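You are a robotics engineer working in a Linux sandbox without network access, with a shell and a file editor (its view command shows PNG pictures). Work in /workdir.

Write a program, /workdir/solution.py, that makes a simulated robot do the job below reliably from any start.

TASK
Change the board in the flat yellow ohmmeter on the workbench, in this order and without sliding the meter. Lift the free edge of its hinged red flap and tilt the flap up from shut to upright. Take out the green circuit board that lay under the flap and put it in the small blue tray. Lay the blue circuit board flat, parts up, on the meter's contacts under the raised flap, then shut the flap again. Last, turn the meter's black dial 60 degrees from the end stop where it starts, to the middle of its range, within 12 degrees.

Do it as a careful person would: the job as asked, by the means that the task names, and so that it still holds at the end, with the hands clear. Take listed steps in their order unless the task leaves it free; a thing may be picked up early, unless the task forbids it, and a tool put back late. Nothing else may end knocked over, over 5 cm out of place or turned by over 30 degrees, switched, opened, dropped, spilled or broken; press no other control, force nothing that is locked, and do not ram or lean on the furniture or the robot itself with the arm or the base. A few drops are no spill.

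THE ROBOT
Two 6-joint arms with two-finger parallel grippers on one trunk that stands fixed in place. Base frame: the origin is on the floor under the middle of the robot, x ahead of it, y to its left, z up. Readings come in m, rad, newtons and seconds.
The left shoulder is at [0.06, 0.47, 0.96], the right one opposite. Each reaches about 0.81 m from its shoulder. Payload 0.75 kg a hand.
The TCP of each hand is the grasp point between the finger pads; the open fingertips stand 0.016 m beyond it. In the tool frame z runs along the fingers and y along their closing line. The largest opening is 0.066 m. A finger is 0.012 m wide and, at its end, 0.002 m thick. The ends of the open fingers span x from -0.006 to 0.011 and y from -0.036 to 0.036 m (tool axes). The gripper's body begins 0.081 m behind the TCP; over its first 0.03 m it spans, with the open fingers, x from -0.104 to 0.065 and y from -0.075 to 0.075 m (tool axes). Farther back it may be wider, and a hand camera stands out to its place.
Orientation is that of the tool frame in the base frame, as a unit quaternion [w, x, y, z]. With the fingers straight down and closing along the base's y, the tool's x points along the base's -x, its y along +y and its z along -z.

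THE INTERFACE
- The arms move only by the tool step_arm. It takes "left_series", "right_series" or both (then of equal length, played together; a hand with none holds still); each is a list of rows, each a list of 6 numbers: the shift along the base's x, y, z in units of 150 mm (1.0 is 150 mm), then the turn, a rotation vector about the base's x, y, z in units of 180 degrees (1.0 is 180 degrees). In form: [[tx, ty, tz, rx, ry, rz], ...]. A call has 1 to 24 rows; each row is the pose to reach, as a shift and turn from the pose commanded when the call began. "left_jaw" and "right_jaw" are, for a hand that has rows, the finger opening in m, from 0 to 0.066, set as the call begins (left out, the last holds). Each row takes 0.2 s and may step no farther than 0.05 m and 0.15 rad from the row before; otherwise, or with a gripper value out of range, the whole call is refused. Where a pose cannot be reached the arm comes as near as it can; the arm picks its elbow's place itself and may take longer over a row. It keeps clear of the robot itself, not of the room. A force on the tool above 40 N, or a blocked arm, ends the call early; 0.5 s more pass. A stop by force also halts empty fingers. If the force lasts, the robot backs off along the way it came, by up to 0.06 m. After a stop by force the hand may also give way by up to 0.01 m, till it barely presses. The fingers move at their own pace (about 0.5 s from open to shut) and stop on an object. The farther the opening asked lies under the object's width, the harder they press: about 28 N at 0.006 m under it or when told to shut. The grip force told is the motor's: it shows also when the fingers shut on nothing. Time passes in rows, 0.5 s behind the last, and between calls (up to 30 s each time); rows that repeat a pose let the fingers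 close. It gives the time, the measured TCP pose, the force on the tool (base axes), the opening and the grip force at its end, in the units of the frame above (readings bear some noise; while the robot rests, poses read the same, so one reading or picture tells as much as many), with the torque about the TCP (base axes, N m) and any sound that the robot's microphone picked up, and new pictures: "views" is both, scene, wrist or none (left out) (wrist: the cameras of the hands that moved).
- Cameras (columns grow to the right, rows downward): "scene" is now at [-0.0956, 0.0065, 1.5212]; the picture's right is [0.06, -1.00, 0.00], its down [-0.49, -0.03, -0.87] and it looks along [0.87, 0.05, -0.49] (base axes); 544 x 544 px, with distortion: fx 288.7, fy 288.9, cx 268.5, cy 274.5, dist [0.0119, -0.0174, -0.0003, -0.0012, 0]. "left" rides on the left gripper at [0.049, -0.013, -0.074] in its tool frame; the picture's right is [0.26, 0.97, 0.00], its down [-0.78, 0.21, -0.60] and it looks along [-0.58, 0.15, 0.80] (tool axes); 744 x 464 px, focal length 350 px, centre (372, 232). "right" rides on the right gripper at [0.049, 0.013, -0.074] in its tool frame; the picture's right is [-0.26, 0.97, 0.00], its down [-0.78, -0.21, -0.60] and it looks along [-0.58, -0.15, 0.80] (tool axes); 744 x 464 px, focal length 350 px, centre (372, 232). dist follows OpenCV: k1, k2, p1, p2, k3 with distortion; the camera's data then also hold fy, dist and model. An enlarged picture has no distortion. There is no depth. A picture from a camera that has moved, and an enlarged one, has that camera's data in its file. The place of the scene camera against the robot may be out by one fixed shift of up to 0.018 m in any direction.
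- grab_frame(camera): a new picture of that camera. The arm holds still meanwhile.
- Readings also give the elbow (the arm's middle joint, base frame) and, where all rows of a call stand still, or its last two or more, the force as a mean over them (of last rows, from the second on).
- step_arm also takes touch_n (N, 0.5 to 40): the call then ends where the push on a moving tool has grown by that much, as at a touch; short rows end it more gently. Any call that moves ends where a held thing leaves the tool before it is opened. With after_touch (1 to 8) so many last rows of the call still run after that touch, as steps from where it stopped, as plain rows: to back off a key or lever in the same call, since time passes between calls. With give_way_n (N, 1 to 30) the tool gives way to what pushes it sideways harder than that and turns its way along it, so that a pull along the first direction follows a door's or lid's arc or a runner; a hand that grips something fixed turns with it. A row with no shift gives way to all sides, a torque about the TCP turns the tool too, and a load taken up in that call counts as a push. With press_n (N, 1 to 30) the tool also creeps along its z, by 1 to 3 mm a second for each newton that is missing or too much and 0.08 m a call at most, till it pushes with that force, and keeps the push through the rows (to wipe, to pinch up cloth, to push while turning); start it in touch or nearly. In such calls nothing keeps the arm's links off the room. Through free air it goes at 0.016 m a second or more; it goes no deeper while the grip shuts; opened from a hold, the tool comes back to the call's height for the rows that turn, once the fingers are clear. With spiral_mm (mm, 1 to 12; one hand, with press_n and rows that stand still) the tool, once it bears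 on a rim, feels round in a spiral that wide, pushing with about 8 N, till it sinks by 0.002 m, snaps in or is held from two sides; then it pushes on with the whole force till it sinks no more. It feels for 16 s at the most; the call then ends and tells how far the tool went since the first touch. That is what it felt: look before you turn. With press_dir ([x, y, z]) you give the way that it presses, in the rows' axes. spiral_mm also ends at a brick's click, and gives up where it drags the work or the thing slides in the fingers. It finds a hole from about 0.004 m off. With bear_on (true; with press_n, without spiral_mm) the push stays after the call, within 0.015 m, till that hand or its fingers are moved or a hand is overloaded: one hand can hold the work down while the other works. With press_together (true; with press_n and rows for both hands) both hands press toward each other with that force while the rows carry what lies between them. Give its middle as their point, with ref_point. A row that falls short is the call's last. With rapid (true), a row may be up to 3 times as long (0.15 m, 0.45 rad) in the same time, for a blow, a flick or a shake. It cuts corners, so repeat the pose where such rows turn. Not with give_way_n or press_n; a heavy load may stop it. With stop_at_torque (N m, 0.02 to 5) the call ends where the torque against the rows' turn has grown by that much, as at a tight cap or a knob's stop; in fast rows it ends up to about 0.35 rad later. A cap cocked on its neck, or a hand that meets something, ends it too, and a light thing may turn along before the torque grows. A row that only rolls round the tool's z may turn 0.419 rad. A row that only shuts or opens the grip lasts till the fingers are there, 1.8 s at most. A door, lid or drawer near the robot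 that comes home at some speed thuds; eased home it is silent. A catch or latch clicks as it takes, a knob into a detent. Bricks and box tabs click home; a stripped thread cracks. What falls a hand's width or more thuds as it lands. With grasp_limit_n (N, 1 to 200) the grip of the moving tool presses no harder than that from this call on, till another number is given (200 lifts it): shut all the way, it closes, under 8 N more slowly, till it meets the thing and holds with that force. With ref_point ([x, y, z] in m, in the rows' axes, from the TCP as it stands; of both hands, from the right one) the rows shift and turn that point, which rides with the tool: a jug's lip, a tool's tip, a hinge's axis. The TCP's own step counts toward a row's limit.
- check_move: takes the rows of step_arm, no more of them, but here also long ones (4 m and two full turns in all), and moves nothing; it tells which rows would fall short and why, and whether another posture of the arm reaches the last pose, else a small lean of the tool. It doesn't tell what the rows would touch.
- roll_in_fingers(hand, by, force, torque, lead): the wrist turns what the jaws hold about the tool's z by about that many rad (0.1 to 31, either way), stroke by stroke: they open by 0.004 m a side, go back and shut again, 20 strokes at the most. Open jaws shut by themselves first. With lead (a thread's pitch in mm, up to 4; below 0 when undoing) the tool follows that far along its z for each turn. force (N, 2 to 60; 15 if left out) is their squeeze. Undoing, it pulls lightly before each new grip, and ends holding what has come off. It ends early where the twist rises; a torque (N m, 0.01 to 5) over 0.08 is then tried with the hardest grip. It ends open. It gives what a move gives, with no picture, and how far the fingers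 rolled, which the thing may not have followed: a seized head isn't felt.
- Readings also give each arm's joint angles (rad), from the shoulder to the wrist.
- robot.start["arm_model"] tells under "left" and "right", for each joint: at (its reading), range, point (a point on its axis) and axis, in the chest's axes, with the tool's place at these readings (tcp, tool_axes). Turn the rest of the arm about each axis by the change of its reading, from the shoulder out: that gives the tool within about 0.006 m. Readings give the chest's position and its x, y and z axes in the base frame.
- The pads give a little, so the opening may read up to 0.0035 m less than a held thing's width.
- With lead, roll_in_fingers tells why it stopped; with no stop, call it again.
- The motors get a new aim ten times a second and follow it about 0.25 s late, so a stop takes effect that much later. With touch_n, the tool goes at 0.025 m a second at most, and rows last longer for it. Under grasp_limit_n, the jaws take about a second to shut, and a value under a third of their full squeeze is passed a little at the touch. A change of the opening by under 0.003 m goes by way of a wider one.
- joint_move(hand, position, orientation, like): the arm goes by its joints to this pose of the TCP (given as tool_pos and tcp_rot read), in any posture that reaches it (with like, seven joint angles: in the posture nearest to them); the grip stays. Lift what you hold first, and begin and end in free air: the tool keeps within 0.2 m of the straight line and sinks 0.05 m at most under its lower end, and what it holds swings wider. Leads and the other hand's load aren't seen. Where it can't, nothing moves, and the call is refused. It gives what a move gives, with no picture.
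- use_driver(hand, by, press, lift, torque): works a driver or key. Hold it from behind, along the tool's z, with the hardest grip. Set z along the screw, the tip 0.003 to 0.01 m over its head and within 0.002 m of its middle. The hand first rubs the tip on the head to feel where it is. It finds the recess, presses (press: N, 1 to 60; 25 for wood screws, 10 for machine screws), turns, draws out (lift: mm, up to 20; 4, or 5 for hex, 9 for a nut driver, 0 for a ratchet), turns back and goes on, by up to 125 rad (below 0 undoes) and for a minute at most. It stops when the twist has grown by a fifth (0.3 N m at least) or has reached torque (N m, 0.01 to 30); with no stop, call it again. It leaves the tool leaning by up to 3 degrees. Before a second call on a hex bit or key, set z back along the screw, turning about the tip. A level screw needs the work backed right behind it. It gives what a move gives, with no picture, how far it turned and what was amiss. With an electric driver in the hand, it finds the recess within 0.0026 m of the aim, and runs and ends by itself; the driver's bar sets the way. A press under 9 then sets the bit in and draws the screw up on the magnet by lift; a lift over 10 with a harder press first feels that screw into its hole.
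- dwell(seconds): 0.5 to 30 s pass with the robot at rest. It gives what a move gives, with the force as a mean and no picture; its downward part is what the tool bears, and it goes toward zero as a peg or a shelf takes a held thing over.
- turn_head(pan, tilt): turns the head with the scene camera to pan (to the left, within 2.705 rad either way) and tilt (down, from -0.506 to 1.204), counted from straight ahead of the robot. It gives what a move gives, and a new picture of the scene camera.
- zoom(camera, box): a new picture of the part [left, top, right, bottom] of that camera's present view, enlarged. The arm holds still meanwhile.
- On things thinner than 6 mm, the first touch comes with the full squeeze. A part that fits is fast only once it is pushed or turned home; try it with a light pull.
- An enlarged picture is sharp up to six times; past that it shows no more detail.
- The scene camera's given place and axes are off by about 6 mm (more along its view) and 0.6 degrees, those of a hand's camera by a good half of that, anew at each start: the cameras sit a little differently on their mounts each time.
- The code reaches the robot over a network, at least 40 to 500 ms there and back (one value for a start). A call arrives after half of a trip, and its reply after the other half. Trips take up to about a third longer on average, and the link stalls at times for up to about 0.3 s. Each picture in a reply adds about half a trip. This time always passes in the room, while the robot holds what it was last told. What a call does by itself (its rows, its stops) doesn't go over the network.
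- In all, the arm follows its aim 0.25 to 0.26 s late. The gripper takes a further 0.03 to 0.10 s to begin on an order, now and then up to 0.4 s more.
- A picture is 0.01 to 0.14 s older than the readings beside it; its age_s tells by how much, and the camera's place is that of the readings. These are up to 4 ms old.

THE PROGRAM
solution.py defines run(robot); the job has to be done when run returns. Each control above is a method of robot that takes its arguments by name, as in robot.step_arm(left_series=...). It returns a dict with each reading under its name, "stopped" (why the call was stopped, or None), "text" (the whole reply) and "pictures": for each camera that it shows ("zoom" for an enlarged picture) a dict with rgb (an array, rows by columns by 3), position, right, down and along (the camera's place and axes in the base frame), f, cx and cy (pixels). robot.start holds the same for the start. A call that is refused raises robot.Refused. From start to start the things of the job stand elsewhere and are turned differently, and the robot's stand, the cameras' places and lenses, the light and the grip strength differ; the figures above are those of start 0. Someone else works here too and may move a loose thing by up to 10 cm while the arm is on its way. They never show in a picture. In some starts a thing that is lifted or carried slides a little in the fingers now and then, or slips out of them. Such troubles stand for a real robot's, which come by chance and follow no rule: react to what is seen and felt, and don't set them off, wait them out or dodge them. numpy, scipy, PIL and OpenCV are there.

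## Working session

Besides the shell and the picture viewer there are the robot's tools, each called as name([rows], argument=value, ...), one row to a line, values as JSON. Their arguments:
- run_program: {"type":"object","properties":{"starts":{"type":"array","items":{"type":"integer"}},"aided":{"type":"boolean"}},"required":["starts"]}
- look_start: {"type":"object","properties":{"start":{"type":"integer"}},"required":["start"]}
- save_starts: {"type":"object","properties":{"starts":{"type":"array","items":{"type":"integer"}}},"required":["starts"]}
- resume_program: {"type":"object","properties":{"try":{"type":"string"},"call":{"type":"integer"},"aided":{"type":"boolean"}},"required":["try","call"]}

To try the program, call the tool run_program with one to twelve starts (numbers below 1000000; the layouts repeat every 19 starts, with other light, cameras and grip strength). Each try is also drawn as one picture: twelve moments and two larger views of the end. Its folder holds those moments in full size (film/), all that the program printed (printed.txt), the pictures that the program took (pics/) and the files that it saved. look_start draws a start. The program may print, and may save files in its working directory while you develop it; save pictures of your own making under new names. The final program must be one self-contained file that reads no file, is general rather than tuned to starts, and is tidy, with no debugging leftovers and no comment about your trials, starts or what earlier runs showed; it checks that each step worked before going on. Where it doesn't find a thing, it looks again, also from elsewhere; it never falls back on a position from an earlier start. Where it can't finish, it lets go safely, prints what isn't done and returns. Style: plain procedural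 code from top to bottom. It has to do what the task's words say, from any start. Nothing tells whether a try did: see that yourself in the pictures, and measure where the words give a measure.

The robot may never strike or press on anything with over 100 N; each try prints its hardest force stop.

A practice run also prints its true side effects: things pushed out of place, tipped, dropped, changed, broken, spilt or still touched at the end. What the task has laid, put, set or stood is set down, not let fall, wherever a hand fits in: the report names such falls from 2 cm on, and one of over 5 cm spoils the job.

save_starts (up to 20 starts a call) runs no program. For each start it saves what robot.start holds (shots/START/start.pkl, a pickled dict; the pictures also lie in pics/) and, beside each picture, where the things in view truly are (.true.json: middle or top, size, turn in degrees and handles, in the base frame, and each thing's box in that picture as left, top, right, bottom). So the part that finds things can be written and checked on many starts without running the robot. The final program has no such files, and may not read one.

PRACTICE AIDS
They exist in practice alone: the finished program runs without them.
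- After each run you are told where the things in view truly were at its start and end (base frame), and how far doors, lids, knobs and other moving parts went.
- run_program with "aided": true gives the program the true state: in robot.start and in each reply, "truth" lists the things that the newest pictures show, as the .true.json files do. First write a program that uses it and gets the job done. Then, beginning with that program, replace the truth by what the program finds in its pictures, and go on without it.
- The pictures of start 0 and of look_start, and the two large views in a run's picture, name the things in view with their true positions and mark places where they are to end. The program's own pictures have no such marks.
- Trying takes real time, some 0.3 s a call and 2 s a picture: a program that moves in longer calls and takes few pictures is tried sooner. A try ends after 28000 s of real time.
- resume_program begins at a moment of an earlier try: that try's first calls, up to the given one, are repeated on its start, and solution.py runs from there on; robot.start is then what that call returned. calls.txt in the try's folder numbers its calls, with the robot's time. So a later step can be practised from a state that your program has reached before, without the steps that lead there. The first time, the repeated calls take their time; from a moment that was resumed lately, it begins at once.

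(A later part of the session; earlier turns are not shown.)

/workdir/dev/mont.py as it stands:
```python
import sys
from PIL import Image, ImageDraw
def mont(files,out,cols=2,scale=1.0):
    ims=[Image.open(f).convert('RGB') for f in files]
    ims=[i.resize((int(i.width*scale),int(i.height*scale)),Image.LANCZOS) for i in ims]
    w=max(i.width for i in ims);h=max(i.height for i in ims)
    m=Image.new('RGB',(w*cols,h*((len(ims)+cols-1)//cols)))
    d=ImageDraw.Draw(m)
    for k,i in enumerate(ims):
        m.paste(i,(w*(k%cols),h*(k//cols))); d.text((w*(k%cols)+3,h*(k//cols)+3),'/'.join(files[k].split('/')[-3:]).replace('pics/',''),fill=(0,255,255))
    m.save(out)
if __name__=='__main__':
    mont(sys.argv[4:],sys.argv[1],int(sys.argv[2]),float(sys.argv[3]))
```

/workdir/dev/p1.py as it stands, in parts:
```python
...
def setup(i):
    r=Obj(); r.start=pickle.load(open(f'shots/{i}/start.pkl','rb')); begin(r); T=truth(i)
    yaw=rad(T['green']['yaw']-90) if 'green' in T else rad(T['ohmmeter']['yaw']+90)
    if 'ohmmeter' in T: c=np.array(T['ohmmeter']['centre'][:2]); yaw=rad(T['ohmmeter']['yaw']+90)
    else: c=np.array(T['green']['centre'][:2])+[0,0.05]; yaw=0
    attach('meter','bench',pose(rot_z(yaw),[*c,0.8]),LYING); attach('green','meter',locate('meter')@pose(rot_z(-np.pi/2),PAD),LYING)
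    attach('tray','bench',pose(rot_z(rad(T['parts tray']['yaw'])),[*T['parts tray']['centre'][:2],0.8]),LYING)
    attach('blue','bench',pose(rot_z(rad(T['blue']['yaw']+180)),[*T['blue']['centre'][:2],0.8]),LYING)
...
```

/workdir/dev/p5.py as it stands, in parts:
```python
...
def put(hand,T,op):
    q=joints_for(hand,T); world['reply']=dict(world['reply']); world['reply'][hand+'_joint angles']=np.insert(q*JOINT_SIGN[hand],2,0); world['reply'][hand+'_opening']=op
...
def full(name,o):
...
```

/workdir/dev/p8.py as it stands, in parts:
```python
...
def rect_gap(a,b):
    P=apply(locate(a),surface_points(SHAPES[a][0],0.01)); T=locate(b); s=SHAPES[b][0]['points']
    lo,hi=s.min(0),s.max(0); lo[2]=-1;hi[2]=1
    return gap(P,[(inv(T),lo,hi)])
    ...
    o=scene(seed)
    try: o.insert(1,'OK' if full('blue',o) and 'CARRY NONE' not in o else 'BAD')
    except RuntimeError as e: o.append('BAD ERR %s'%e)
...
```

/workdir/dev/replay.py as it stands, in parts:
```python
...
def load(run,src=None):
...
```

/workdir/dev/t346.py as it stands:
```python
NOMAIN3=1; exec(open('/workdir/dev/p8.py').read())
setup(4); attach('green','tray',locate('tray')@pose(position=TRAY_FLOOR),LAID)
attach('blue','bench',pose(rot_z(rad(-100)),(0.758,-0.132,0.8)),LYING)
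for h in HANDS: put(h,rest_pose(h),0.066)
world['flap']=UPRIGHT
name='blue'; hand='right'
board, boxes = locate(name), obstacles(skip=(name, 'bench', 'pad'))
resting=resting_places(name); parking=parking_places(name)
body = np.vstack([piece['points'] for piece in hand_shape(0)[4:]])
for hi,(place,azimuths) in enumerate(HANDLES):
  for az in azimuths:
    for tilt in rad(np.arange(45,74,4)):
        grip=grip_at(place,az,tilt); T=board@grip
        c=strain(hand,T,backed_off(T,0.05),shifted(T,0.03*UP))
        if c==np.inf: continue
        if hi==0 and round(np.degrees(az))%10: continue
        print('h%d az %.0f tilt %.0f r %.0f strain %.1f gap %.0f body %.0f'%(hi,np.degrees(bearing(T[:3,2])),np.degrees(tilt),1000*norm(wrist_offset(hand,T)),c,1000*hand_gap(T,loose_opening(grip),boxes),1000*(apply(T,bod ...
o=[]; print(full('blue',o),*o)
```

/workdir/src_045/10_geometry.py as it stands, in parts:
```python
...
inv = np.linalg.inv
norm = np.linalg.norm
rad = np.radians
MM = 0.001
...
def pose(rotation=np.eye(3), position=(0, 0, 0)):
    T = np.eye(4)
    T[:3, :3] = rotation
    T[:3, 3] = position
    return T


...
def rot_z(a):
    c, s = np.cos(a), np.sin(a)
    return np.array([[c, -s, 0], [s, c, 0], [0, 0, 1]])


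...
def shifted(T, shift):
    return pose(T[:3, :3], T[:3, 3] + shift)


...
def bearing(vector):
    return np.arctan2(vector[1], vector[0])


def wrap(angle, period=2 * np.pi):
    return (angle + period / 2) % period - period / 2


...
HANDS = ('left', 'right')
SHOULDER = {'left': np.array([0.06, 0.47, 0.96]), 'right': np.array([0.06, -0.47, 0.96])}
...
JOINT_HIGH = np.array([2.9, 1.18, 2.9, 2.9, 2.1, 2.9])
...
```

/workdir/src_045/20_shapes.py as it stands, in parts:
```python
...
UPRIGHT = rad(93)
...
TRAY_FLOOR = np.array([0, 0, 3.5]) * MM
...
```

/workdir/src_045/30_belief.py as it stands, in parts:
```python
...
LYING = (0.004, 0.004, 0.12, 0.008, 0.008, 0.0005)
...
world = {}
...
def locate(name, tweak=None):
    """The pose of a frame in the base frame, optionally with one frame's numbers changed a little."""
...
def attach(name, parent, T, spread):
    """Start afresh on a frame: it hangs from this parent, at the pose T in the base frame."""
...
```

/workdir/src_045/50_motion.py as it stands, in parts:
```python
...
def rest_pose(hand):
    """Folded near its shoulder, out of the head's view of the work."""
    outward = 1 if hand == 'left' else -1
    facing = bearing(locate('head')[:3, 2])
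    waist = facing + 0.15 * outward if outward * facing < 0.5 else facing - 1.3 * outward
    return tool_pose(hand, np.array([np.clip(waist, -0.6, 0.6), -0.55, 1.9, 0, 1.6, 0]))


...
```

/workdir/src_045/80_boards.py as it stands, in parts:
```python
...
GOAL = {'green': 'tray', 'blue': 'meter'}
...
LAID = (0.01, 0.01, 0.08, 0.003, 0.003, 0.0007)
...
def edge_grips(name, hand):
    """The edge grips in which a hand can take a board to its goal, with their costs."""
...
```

```bash
cd /workdir && sed -i 's/        c=strain(hand,T,backed_off(T,0.05),shifted(T,0.03\*UP))/        c=strain(hand,T,backed_off(T,0.05),shifted(T,0.03*UP)); r=norm(wrist_offset(hand,T))/; s/        if c==np.inf: continue/        if r>0.606: continue/; s/,.lay %.1f park/,np.round(joints_for(hand,T),2).tolist(),np.round(joints_for(hand,backed_off(T,0.05))[4],2),"lay %.1f park/; s/park %.1f.%(/park %.1f"%(/' dev/t346.py && python3 dev/t346.py | head -70; python3 - <<'E'
import pickle
s=pickle.load(open('/workdir/shots/0/start.pkl','rb'))
print([(j['at'],j['range']) for j in (s['arm_model']['right'] if isinstance(s['arm_model']['right'],list) else s['arm_model']['right']['joints'])])
E
python3 dev/mont.py /tmp/m1.png 2 0.8 runs/046_start346/pics/065_right.png runs/046_start346/pics/073_zoom.png
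```

```text
h0 az 0 tilt 65 r 604 strain inf gap -1 body -11 [0.54, 1.39, 0.36, -1.04, 0.58, 1.21] 0.53 lay 0.0 park 0.0
h0 az 0 tilt 69 r 600 strain inf gap -1 body -18 [0.55, 1.35, 0.48, -1.29, 0.53, 1.47] 0.55 lay 0.8 park 0.8
h0 az 0 tilt 73 r 597 strain inf gap -1 body -25 [0.55, 1.35, 0.54, -1.52, 0.53, 1.69] 0.6 lay 5.4 park 5.4
h0 az 10 tilt 57 r 603 strain inf gap 17 body 3 [0.48, 1.33, 0.4, -0.55, 0.51, 0.67] 0.35 lay 0.5 park 0.4
h0 az 10 tilt 61 r 596 strain inf gap 17 body -4 [0.49, 1.27, 0.56, -0.82, 0.38, 0.93] 0.3 lay 0.4 park 0.3
h0 az 10 tilt 65 r 590 strain inf gap 16 body -11 [0.49, 1.24, 0.66, -1.17, 0.31, 1.29] 0.32 lay 0.3 park 0.2
h0 az 10 tilt 69 r 585 strain inf gap 16 body -18 [0.5, 1.24, 0.72, -1.57, 0.3, 1.69] 0.37 lay 0.9 park 0.9
h0 az 10 tilt 73 r 582 strain inf gap 16 body -25 [0.5, 1.24, 0.76, -1.93, 0.33, 2.04] 0.45 lay 5.4 park 5.4
h0 az 20 tilt 53 r 605 strain inf gap 36 body 10 [0.43, 1.36, 0.28, -0.12, 0.57, 0.16] 0.3 lay 2.2 park 1.0
h0 az 20 tilt 57 r 597 strain inf gap 36 body 3 [0.43, 1.26, 0.54, -0.21, 0.36, 0.24] 0.17 lay inf park 1.1
h0 az 20 tilt 61 r 589 strain inf gap 35 body -4 [0.44, 1.22, 0.66, -0.37, 0.21, 0.41] 0.08 lay 2.7 park 1.0
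h0 az 20 tilt 65 r 583 strain inf gap 35 body -11 [0.44, 1.2, 0.75, -0.91, 0.1, 0.95] 0.15 lay 1.8 park 0.9
h0 az 20 tilt 69 r 578 strain inf gap 35 body -18 [0.44, 1.2, 0.8, -2.21, 0.1, 2.24] 0.26 lay 1.6 park 1.4
h0 az 20 tilt 73 r 575 strain inf gap 35 body -25 [0.44, 1.21, 0.84, -2.68, 0.2, 2.72] 0.37 lay inf park 6.1
h0 az 30 tilt 57 r 598 strain inf gap 55 body 3 [0.38, 1.26, 0.53, 0.32, 0.38, -0.38] 0.2 lay inf park 1.4
h0 az 30 tilt 61 r 590 strain inf gap 54 body -4 [0.38, 1.22, 0.65, 0.55, 0.24, -0.61] 0.14 lay inf park 1.4
h0 az 30 tilt 65 r 584 strain inf gap 54 body -11 [0.38, 1.21, 0.73, 1.08, 0.15, -1.14] 0.18 lay 2.1 park 1.2
h0 az 30 tilt 69 r 579 strain inf gap 55 body -18 [0.38, 1.2, 0.79, 1.94, 0.15, -2.0] 0.28 lay inf park 1.7
h0 az 30 tilt 73 r 576 strain inf gap 55 body -25 [0.38, 1.21, 0.83, 2.44, 0.22, -2.49] 0.39 lay inf park 6.1
h0 az 40 tilt 57 r 605 strain inf gap 73 body 3 [0.33, 1.38, 0.29, 0.57, 0.59, -0.7] 0.4 lay 0.7 park 0.7
h0 az 40 tilt 61 r 598 strain inf gap 73 body -4 [0.33, 1.29, 0.51, 0.84, 0.44, -0.98] 0.36 lay 0.6 park 0.7
h0 az 40 tilt 65 r 593 strain inf gap 73 body -11 [0.32, 1.27, 0.61, 1.15, 0.37, -1.29] 0.37 lay 0.5 park 0.5
h0 az 40 tilt 69 r 588 strain inf gap 74 body -18 [0.32, 1.26, 0.68, 1.5, 0.35, -1.64] 0.41 lay 1.0 park 0.9
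h0 az 40 tilt 73 r 585 strain inf gap 75 body -25 [0.32, 1.26, 0.72, 1.81, 0.38, -1.95] 0.48 lay 5.4 park 5.4
h0 az 50 tilt 69 r 604 strain inf gap 90 body -18 [0.27, 1.42, 0.34, 1.2, 0.61, -1.37] 0.6 lay 0.8 park 0.8
h0 az 50 tilt 73 r 602 strain inf gap 91 body -25 [0.26, 1.4, 0.43, 1.42, 0.59, -1.6] 0.64 lay 5.4 park 5.4
False blue NONE 0sTraceback (most recent call last):
  File "<stdin>", line 3, in <module>
KeyError: 'joints'
```

View /tmp/m1.png

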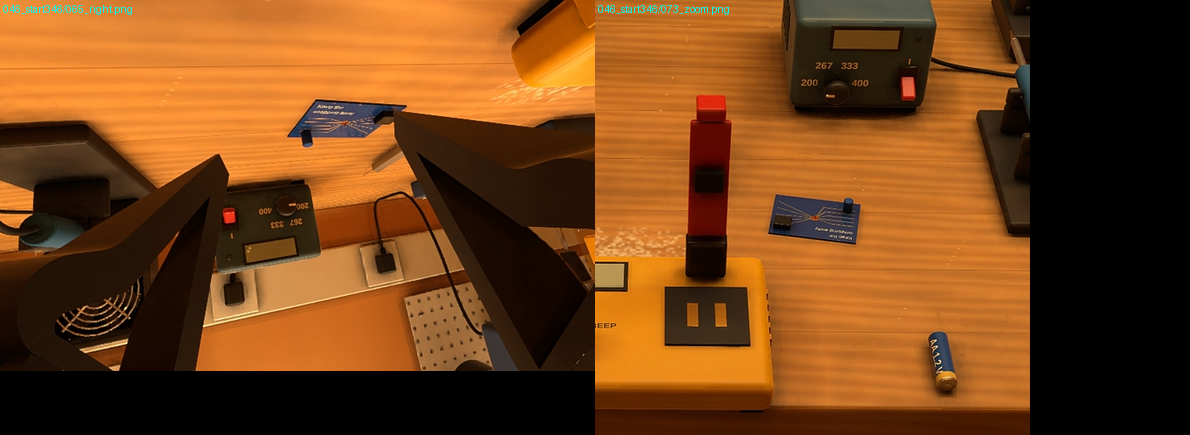

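```bash
cd /workdir && python3 - <<'E'
import pickle
s=pickle.load(open('/workdir/shots/0/start.pkl','rb'))
m=s['arm_model']['right']; print({k:v for k,v in m.items() if k in('range',)} or {k:str(v)[:600] for k,v in m.items()})
E
cat > dev/p11.py <<'E'
# tray or blue moved 5..10 cm, any direction, on the bench
NOMAIN3=1; exec(open('/workdir/dev/p8.py').read())
def scene2(what,seed):
    rng=np.random.default_rng(seed); i=seed%19; setup(i)
    if what=='blue': attach('green','tray',locate('tray')@pose(position=TRAY_FLOOR),LAID)
    T0=locate(what)
    while 1:
        a=rng.uniform(0,2*np.pi); d=rng.uniform(0.05,0.1); T=shifted(T0,d*np.array([np.cos(a),np.sin(a),0]))@pose(rot_z(rng.uniform(-.1,.1)))
        attach(what,'bench',T,LYING); uv=(inv(locate('meter'))@T)[:2,3]
        if -0.04<uv[0]<(0.19 if what=='blue' else 0.17) and rect_gap(what,'meter')>0.005: break
    for h in HANDS: put(h,rest_pose(h),0.066)
    world['flap']=UPRIGHT
    R=min(norm((T[:3,3]-SHOULDER[h])[:2]) for h in HANDS)
    return R,['%d(%d)'%(seed,i),'%s'%np.round(T[:2,3]*1000).astype(int),'R%.0f'%(1000*R)]
if 'NOMAIN4' not in globals():
  what=sys.argv[1]
  for seed in range(int(sys.argv[2]),int(sys.argv[3])):
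    R,o=scene2(what,seed)
    if R<0.715: print(seed,'near'); continue
    try: o.insert(1,'OK' if full('blue' if what=='blue' else 'green',o) and 'CARRY NONE' not in o else 'BAD')
    except RuntimeError as e: o.insert(1,'BAD'); o.append('ERR %s'%e)
    print(*o,flush=True)
E
(timeout 550 python3 dev/p11.py blue 0 190 > /tmp/a.txt & timeout 550 python3 dev/p11.py tray 0 190 > /tmp/b.txt; wait); for f in a b; do wc -l < /tmp/$f.txt; grep -c near /tmp/$f.txt; echo OK $(grep OK /tmp/$f.txt | grep -o 'R[0-9]\+' | sort); echo BAD $(grep BAD /tmp/$f.txt | grep -o 'R[0-9]\+' | sort); done
```

```text
{'range': [[-3.05433, 3.05433], [-1.81514, 1.22173], [0.0, 0.0], [0.03491, 3.10669], [-3.05433, 3.05433], [-1.8326, 2.19911], [-3.05433, 3.05433]]}
190
150
OK R715 R718 R718 R721 R722 R723 R724 R727 R728 R730 R732 R732 R732 R738 R741 R744 R745 R745 R746 R749 R752 R753 R753 R759 R762 R764 R767 R770 R774 R780
BAD R732 R753 R756 R765 R766 R769 R771 R780 R782 R784
190
145
OK R716 R716 R718 R720 R721 R723 R723 R723 R726 R726 R727 R727 R729 R730 R730 R731 R732 R733 R737 R737 R739 R742 R744 R749 R750 R750 R751 R772
BAD R725 R729 R733 R735 R736 R742 R749 R749 R751 R757 R762 R768 R770 R771 R773 R779 R780
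```

```bash
cd /workdir && grep BAD /tmp/b.txt | cut -c1-150; grep BAD /tmp/a.txt | cut -c1-150; sed -n 1,30p src/20_shapes.py; grep -n "TRAY_WALLS\|'tray':" -A3 src/20_shapes.py | head -30
```

```text
0(0) BAD [751 149] R762 | r 15/33 c25.0 r564 1s park c2 h76 g19 z110/110 0s lay 15/33 z34 r556 | r 10/33 c25.0 r560 1s park c2 h76 g20 z120/120 0s lay
9(9) BAD [691  98] R733 | r -15/33 c25.0 r566 2s park c2 h76 g19 z110/110 0s lay -15/33 z34 r558 | r -15/33 c25.0 r558 2s park c2 h76 g20 z120/120 0s 
13(13) BAD [676  44] R749 | r 0/33 c25.0 r563 2s park c2 h76 g19 z110/110 0s lay 0/33 z34 r554 | r -5/33 c25.0 r560 2s park c2 h76 g20 z120/120 0s lay
18(18) BAD [770 234] R749 | r 15/37 c25.0 r565 1s park c2 h75 g19 z110/110 0s lay 15/37 z34 r556 | r 25/33 c25.0 r567 1s park c2 h76 g20 z120/120 0s l
34(15) BAD [771 151] R779 | r -30/33 c25.0 r565 1s park c2 h76 g19 z110/110 0s lay -30/33 z34 r557 | r -30/33 c25.0 r557 1s park c2 h76 g20 z120/120 0
53(15) BAD [763 155] R770 | r -30/33 c25.0 r565 2s park c2 h76 g19 z110/110 0s lay -30/33 z34 r557 | r -30/33 c25.0 r557 2s park c2 h76 g20 z120/120 0
73(16) BAD [676  80] R729 | r -15/33 c25.0 r565 2s park c2 h76 g19 z110/110 0s lay -15/33 z34 r557 | r -15/33 c25.0 r557 2s park c2 h76 g20 z120/120 0
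74(17) BAD [746 115] R773 | r 0/33 c25.0 r564 1s park c2 h76 g19 z110/110 0s lay 0/33 z34 r556 | r -5/33 c25.0 r562 1s park c2 h76 g20 z120/120 0s lay
93(17) BAD [736 106] R768 | r 0/33 c25.0 r564 1s park c2 h76 g19 z110/110 0s lay 0/33 z34 r556 | r -5/33 c25.0 r562 1s park c2 h76 g20 z120/120 0s lay
110(15) BAD [746 117] R771 | r -30/33 c25.0 r565 2s park c2 h76 g19 z110/110 0s lay -30/33 z34 r557 | r -30/33 c25.0 r557 2s park c2 h76 g20 z120/120 
113(18) BAD [737 210] R725 | r 15/37 c25.0 r565 2s park c2 h75 g19 z110/110 0s lay 15/37 z34 r556 | r 25/33 c25.0 r567 2s park c2 h76 g20 z120/120 0s 
119(5) BAD [729 166] R735 | r 30/33 c25.0 r566 2s park c2 h76 g19 z110/110 0s lay 30/33 z34 r557 | r 20/33 c25.0 r561 2s park c2 h76 g20 z120/120 0s l
130(16) BAD [690  90] R736 | r -15/33 c25.0 r565 2s park c2 h76 g19 z110/110 0s lay -15/33 z34 r557 | r -15/33 c25.0 r557 2s park c2 h76 g20 z120/120 
133(0) BAD [736 128] R757 | r 15/33 c25.0 r564 2s park c2 h76 g19 z110/110 0s lay 15/33 z34 r556 | r 10/33 c25.0 r560 2s park c2 h76 g20 z120/120 0s l
138(5) BAD [732 155] R742 | r 30/33 c25.0 r566 2s park c2 h76 g19 z110/110 0s lay 30/33 z34 r557 | r 20/33 c25.0 r561 2s park c2 h76 g20 z120/120 0s l
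150(17) BAD [755 116] R780 | r 0/33 c25.0 r564 1s park c2 h76 g19 z110/110 0s lay 0/33 z34 r556 | r -5/33 c25.0 r562 1s park c2 h76 g20 z120/120 0s la
170(18) BAD [708  90] R751 | r 15/37 c25.0 r565 1s park c2 h75 g19 z110/110 0s lay 15/37 z34 r556 | r 25/33 c25.0 r567 2s park c2 h76 g20 z120/120 0s 
2(2) BAD [ 763 -122] R784 blue NONE 0s
3(3) BAD [ 778 -205] R765 blue NONE 0s
4(4) BAD [ 771 -176] R769 blue NONE 0s
82(6) BAD [ 779 -234] R756 blue NONE 0s
98(3) BAD [ 727 -167] R732 blue NONE 1s
116(2) BAD [740 -83] R782 blue NONE 0s
118(4) BAD [ 788 -191] R780 blue NONE 0s
136(3) BAD [ 762 -199] R753 blue NONE 0s
139(6) BAD [ 773 -189] R766 blue NONE 0s
167(15) BAD [ 787 -213] R771 blue NONE 0s
# ---------------------------------------------------------------- shapes (tables in mm)
# The meter's frame lies on the bench under its middle, x toward the hinge, y toward the dial's side.
# A board's frame lies under its middle, x along its length.

PAD = np.array([0, -50, 34]) * MM
HINGE = np.array([48, -50, 70]) * MM
UPRIGHT = rad(93)
SHUT = rad(2.6)
KNOB = np.array([-22, 45, 48]) * MM
MARK_HEIGHT = 53.1 * MM
BOARD_THICKNESS = 1.6 * MM
CAPACITOR = np.array([25, 12.7, 1.6]) * MM
CHIP = np.array([-25.1, -15.4, 1.6]) * MM
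CHIP_TOP = np.array([[x, y, 6.3] for x in (-29.5, -26.5, -23.5, -20.5) for y in (-18.5, -16.5, -14.5, -12.5)]) * MM
HALF_SIZE = {'meter': np.array([70, 95]) * MM, 'tray': np.array([52, 47]) * MM}
TRAY_FLOOR = np.array([0, 0, 3.5]) * MM
FINGER_CORNER = np.array([8.4, 0, 16]) * MM
BOARDS = ('green', 'blue')
THINGS = ('meter', 'tray') + BOARDS
NOUN = {'meter': 'meter', 'tray': 'tray', 'green': 'green board', 'blue': 'blue board'}


def box(x0, x1, y0, y1, z0, z1, rounding=0.0):
    signs = np.array(list(itertools.product((-1, 1), repeat=3)))
    low, high = np.array([x0, y0, z0]), np.array([x1, y1, z1])
    corners = (low + high) / 2 + signs * ((high - low) / 2 - rounding)
    bulges = np.array(list(itertools.product((0, 1), repeat=3))[1:], float)
    bulges /= norm(bulges, axis=1)[:, None]
    return np.unique((corners[:, None] + rounding * signs[:, None] * bulges).reshape(-1, 3), axis=0) * MM

15:HALF_SIZE = {'meter': np.array([70, 95]) * MM, 'tray': np.array([52, 47]) * MM}
16-TRAY_FLOOR = np.array([0, 0, 3.5]) * MM
17-FINGER_CORNER = np.array([8.4, 0, 16]) * MM
18-BOARDS = ('green', 'blue')
--
20:NOUN = {'meter': 'meter', 'tray': 'tray', 'green': 'green board', 'blue': 'blue board'}
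21-
22-
23-def box(x0, x1, y0, y1, z0, z1, rounding=0.0):
--
68:    'tray': [part('tray', np.vstack([disc(x, y, (11.8, 0), (14, 24.3), (13, 25.2))
69-                                     for x in (-41.5, 41.5) for y in (-36, 36)]), 'dark')],
70-    'green': board_shape('green'),
71-    'blue': board_shape('blue'),
--
73:TRAY_WALLS = [part('wall', box(*sides, 0, 25))
74-              for sides in ((-55, -51, -50, 50), (51, 55, -50, 50), (-55, 55, -50, -46), (-55, 55, 46, 50))]
75-SCREEN = part('screen', box(28.5, 55, 9.5, 80.5, 32, 37))
76-
```

```bash
cd /workdir && cat > dev/p12.py <<'E'
NOMAIN4=1; exec(open('/workdir/dev/p11.py').read())
def rp(shifts,lifts):
    def resting_places(name):
        support = locate(GOAL[name]); yaws = rad(np.arange(0, 360, 7.5))
        return [(3 * wrap(yaw, np.pi / 2) ** 2 + 50 * abs(shift) + 300 * lift,
             support @ pose(rot_z(yaw), TRAY_FLOOR) @ pose(position=(shift, 0, lift)))
            for yaw, shift, lift in itertools.product(yaws, shifts, lifts)]
    return resting_places
for seed in map(int,sys.argv[1:]):
    R,o=scene2('tray',seed); t=locate('tray')
    o.append('rel %.0f'%np.degrees(wrap(bearing(t[:3,0])-bearing(t[:3,3]-SHOULDER['left']),np.pi/2)))
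    for hi,shifts,lifts in ((1.18,(-6,0,6),(0,4,8)),(1.2,(-6,0,6),(0,4,8)),(1.18,(-6,0,6),(0,4,8,15)),(1.2,(-6,0,6),(0,4,8,15)),(1.2,(-12,-6,0,6,12),(0,4,8,15)),(1.2,(-6,0,6),(0,4,8,15,22))):
        JOINT_HIGH[1]=hi; resting_places=rp(np.array(shifts)*MM,np.array(lifts)*MM)
        g=[(c,h) for h in HANDS for c,_ in edge_grips('green',h)]
        o.append('%.1f%s'%(min(g)[0],min(g)[1][0]) if g else '--')
    print(*o,flush=True)
E
(timeout 550 python3 dev/p12.py 0 9 13 18 34 53 73 74 93 > /tmp/a2.txt 2>&1 & timeout 550 python3 dev/p12.py 110 113 119 130 133 138 150 170 > /tmp/b2.txt 2>&1; wait); cat /tmp/a2.txt /tmp/b2.txt | sort -t R -k2
```

```text
113(18) [737 210] R725 rel 42 -- 10.5l 6.2l 6.2l 6.2l 6.2l
73(16) [676  80] R729 rel -43 -- -- 6.2l 6.2l 6.2l 6.2l
9(9) [691  98] R733 rel -45 -- -- 6.6l 6.6l 6.6l 6.6l
119(5) [729 166] R735 rel 42 -- -- 6.5l 6.5l 6.5l 6.5l
130(16) [690  90] R736 rel -36 -- 10.7l 6.0l 6.0l 6.0l 6.0l
138(5) [732 155] R742 rel 40 -- -- 6.7l 6.7l 6.7l 6.7l
13(13) [676  44] R749 rel 31 -- -- 6.8l 6.8l 6.8l 6.8l
18(18) [770 234] R749 rel 44 -- -- 8.1l 8.1l 8.1l 8.1l
170(18) [708  90] R751 rel -30 -- -- 6.7l 6.7l 6.7l 6.7l
133(0) [736 128] R757 rel 40 -- -- 8.8l 8.8l 8.8l 8.8l
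0(0) [751 149] R762 rel 45 -- -- 10.5l 10.5l 10.5l 9.8l
93(17) [736 106] R768 rel 28 -- -- 9.0l 9.0l 9.0l 9.0l
53(15) [763 155] R770 rel 28 -- -- 9.9l 9.9l 9.9l 9.9l
110(15) [746 117] R771 rel 36 -- -- -- 12.0l 12.0l 9.7l
74(17) [746 115] R773 rel 33 -- -- 10.9l 10.9l 10.9l 9.8l
34(15) [771 151] R779 rel 27 -- -- -- 13.4l 13.4l 10.7l
150(17) [755 116] R780 rel 30 -- -- -- -- -- 10.7l
```

```bash
cd /workdir && tail -n 14 runs/046_start346/calls.txt | cut -c1-120; cat dev/build.py dev/full.py; cat dev/tail.py | head -70; cat dev/moved.py; sed -n '/^def begin/,/^def note/p' src/30_belief.py | head -60; grep -n "^NUDGED\|^LYING\|^LEANING\|^ANYWHERE\|^BOARD_POINTS" src/*.py; sed -n '/^def support_level/,/^$/p' src/40_vision.py
```

```text
46 89.0 s step_arm
47 91.8 s step_arm
48 92.7 s step_arm
49 98.1 s step_arm
50 103.2 s step_arm
51 104.1 s step_arm
52 104.5 s zoom
53 104.8 s zoom
54 105.0 s zoom
55 111.0 s step_arm
56 111.2 s zoom
57 111.5 s zoom
58 112.4 s zoom
59 112.7 s zoom
import sys,glob
src=''.join(open(f).read() for f in sorted(glob.glob('/workdir/src/*.py')))
for f in sys.argv[1:]: src+='\n\n'+open(f).read()
open('/workdir/solution.py','w').write(src.rstrip('\n')+'\n')
body=run
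def run(robot): devrun(robot,body)
# ================= dev only
import pickle, time, os
np.set_printoptions(precision=1,suppress=True,linewidth=170)
DEV={'n':0,'log':[],'k':0}
def overlay(name,view,T):
    im=view['rgb'][...,::-1].copy()
    P=outline(view,pieces_of(name)[:4] if name in HANDS else pieces_of(name),[] if name in HANDS else bystanders(name,view),T,3)[0]
    if len(P):
      for u in project(view,apply(T,P)):
        if abs(u).max()<5000: cv2.circle(im,(int(round(u[0])),int(round(u[1]))),0,(255,255,0),-1)
    return im
LOGF=[]
def log(*a):
    if not LOGF: LOGF.append(open('log.txt','w'))
    print('[%d]'%DEV['n'],*a,file=LOGF[0],flush=True)
def trace(kind,*a):
    if kind=='sight':
        name,view,T,share,surprise,step=a
        log('  sight %-6s %-13s share %.2f surprise %.1f'%(name,view['camera'],share,surprise),step*1000)
        if name not in HANDS: cv2.imwrite('o%03d_%s_%s.jpg'%(DEV['n'],name,view['camera'][0]),overlay(name,view,T))
    elif kind=='move':
        hand,q=a; r=world['reply']
        log('move',hand,'at',locate(hand)[:3,3]*1000,'miss',(tool_pose(hand,joint_readings(hand))[:3,3]-tool_pose(hand,q)[:3,3])*1000,'dq',(joint_readings(hand)-q)*1000,'F',r[hand+'_contact_force'],'open',r[hand+'_opening'])
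    elif kind=='stop': log('STOP',a[0],a[1]['stopped'],a[1]['text'][:300]); print('STOP',DEV['n'],a[1]['stopped'])
    elif kind=='flap': log('  flap share %.2f angle %.1f edge %.1f'%(a[1],np.degrees(a[2]),a[3]))
    elif kind=='dial': log('  dial max %.0f med %.0f conc %.2f angle %.1f'%(a[1].max(),np.median(a[1]),abs(a[2]),np.degrees(np.angle(a[2]))))
    elif kind=='done': snap('step%d'%a[0])
    else: log(kind,*a)
class Rec:
    def __init__(s,r): s.r=r; s.start=r.start; s.Refused=r.Refused
    def __getattr__(s,k):
        def f(**a):
            o=getattr(s.r,k)(**a); DEV['n']+=1; DEV['log'].append((k,a,o))
            for l in o['text'].split('\n'):
                if any(w in l for w in('sound','left the','slip','itself','short')): log('TEXT',l)
            return o
        return f
def show():
    log(*['%s@%s %s y%d t%d'%(n,world['parent'][n],np.round(locate(n)[:3,3]*1000).astype(int),np.degrees(bearing(locate(n)[:3,0])),np.degrees(np.arccos(min(1,locate(n)[2,2])))) for n in THINGS if known(n)])
def snap(tag):
    show(); log('SNAP',tag); pickle.dump((DEV['n'],{k:v for k,v in world.items() if k!='robot'}),open('snap_%s.pkl'%tag,'wb'))
def restore(robot,path):
    DEV['n'],w=pickle.load(open(path,'rb')); world.clear(); world.update(w); world['robot']=robot
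def devrun(robot,body):
    robot=Rec(robot)
    try: body(robot)
    finally:
        pickle.dump((robot.start,DEV['log']),open('calls.pkl','wb')); print('calls',DEV['n'],'cpu',round(time.process_time()))
# dev only: falsifies the believed place of the tray and of the meter, as if someone had moved them
import zlib
FAKE={}
def fake(name):
    rng=FAKE['rng']; a=rng.uniform(0.5*np.pi,1.5*np.pi) if name=='tray' else rng.choice([-1,1])*rng.uniform(1.3,1.8); d=rng.uniform(0.03,0.08)
    T=shifted(locate(name),d*locate('meter')[:3,:3]@[np.cos(a),np.sin(a),0])@pose(rot_z(rng.uniform(-.3,.3)*(1 if name=='tray' else .4)))
    world['pose'][name]=inv(locate(world['parent'][name]))@T; log('FAKE',name,np.degrees(a),d); print('FAKE',DEV['n'],name,round(np.degrees(a)),round(d*1000))
def hook(fn,key,test,name):
    def f(*a):
        if key in FAKE['todo'] and test(*a): FAKE['todo'].discard(key); fake(name)
        return fn(*a)
    return f
advance=hook(advance,'tray',lambda n:n=='green' and world['parent'][n]=='left','tray')
advance=hook(advance,'green',lambda n:n=='green','meter')
advance=hook(advance,'blue',lambda n:n=='blue' and world['parent'][n] in HANDS,'meter')
swing_flap=hook(swing_flap,'up',lambda g:g>0,'meter')
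swing_flap=hook(swing_flap,'down',lambda g:g==0,'meter')
stroke_dial=hook(stroke_dial,'dial',lambda t:True,'meter')
body=run
def run(robot):
    rng=FAKE['rng']=np.random.default_rng(zlib.crc32(robot.start['pictures']['scene']['rgb'].tobytes()))
    FAKE['todo']={'tray',str(rng.choice(['green','green','blue','up','up','down','dial']))}; print(FAKE['todo'])
    devrun(robot,body)
def begin(robot):
    start = robot.start
    world.clear()
    world.update({'robot': robot, 'reply': start, 'parent': {}, 'pose': {}, 'flap': 0.0, 'flap shut': True,
                  'covariance': np.zeros((6 * len(FRAMES),) * 2), 'joint error': {}, 'command': {},
                  'easy reach': dict.fromkeys(HANDS, 0.585), 'lost': set(), 'sought': set()})
    for hand in HANDS:
        world['joint error'][hand] = np.zeros(6)
        world['command'][hand] = joint_readings(hand)
        attach(hand + ' base', None, np.eye(4), (0, 0, 0, 0.002, 0.002, 0.002))
        loosen(hand, (0.02, 0.02, 0.02, 0.045, 0.03, 0.045))
        attach(hand + ' camera', hand, camera_pose(start['pictures'][hand]), (0.005,) * 3 + (0.003,) * 3)
    attach('head', None, camera_pose(start['pictures']['scene']), np.zeros(6))
    attach('scene camera', 'head', locate('head'), (0.01,) * 3 + (0.012,) * 3)
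    attach('bench', None, pose(position=BENCH_HEIGHT_GUESS * UP), (0.002, 0.002, 0, 0, 0, 0.02))


def opening_mm(hand):
    return max(0, round(world['reply'][hand + '_opening'] / MM))


def pieces_of(name):
    """The pieces of a thing or a hand as it now stands, in its own frame. Only a shut flap serves as a landmark."""
    if name in HANDS:
        return hand_shape(opening_mm(name))
    if name != 'meter':
        return SHAPES[name]
    flap = [moved_part(piece, flap_pose(world['flap'])) for piece in FLAP_SHAPE]
    return SHAPES['meter'] + [piece if world['flap shut'] else {**piece, 'colour': None} for piece in flap]


src/20_shapes.py:114:BOARD_POINTS = surface_points(SHAPES['green'][0], 0.005)
src/30_belief.py:7:LYING = (0.004, 0.004, 0.12, 0.008, 0.008, 0.0005)
src/30_belief.py:9:LEANING = (0.15, 0.15, 0.15, 0.012, 0.012, 0.008)
src/30_belief.py:10:ANYWHERE = np.array([0, 0, 0, 0.08, 0.08, 0])
src/30_belief.py:11:NUDGED = np.array([0, 0, 0.03, 0.003, 0.003, 0])
def support_level(place):
    """How high over the bench a board would lie flat at this place."""
    if beyond_edge('meter', place) < 0:
        return PAD[2]
    return TRAY_FLOOR[2] if beyond_edge('tray', place) < 0 else 0.0
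```

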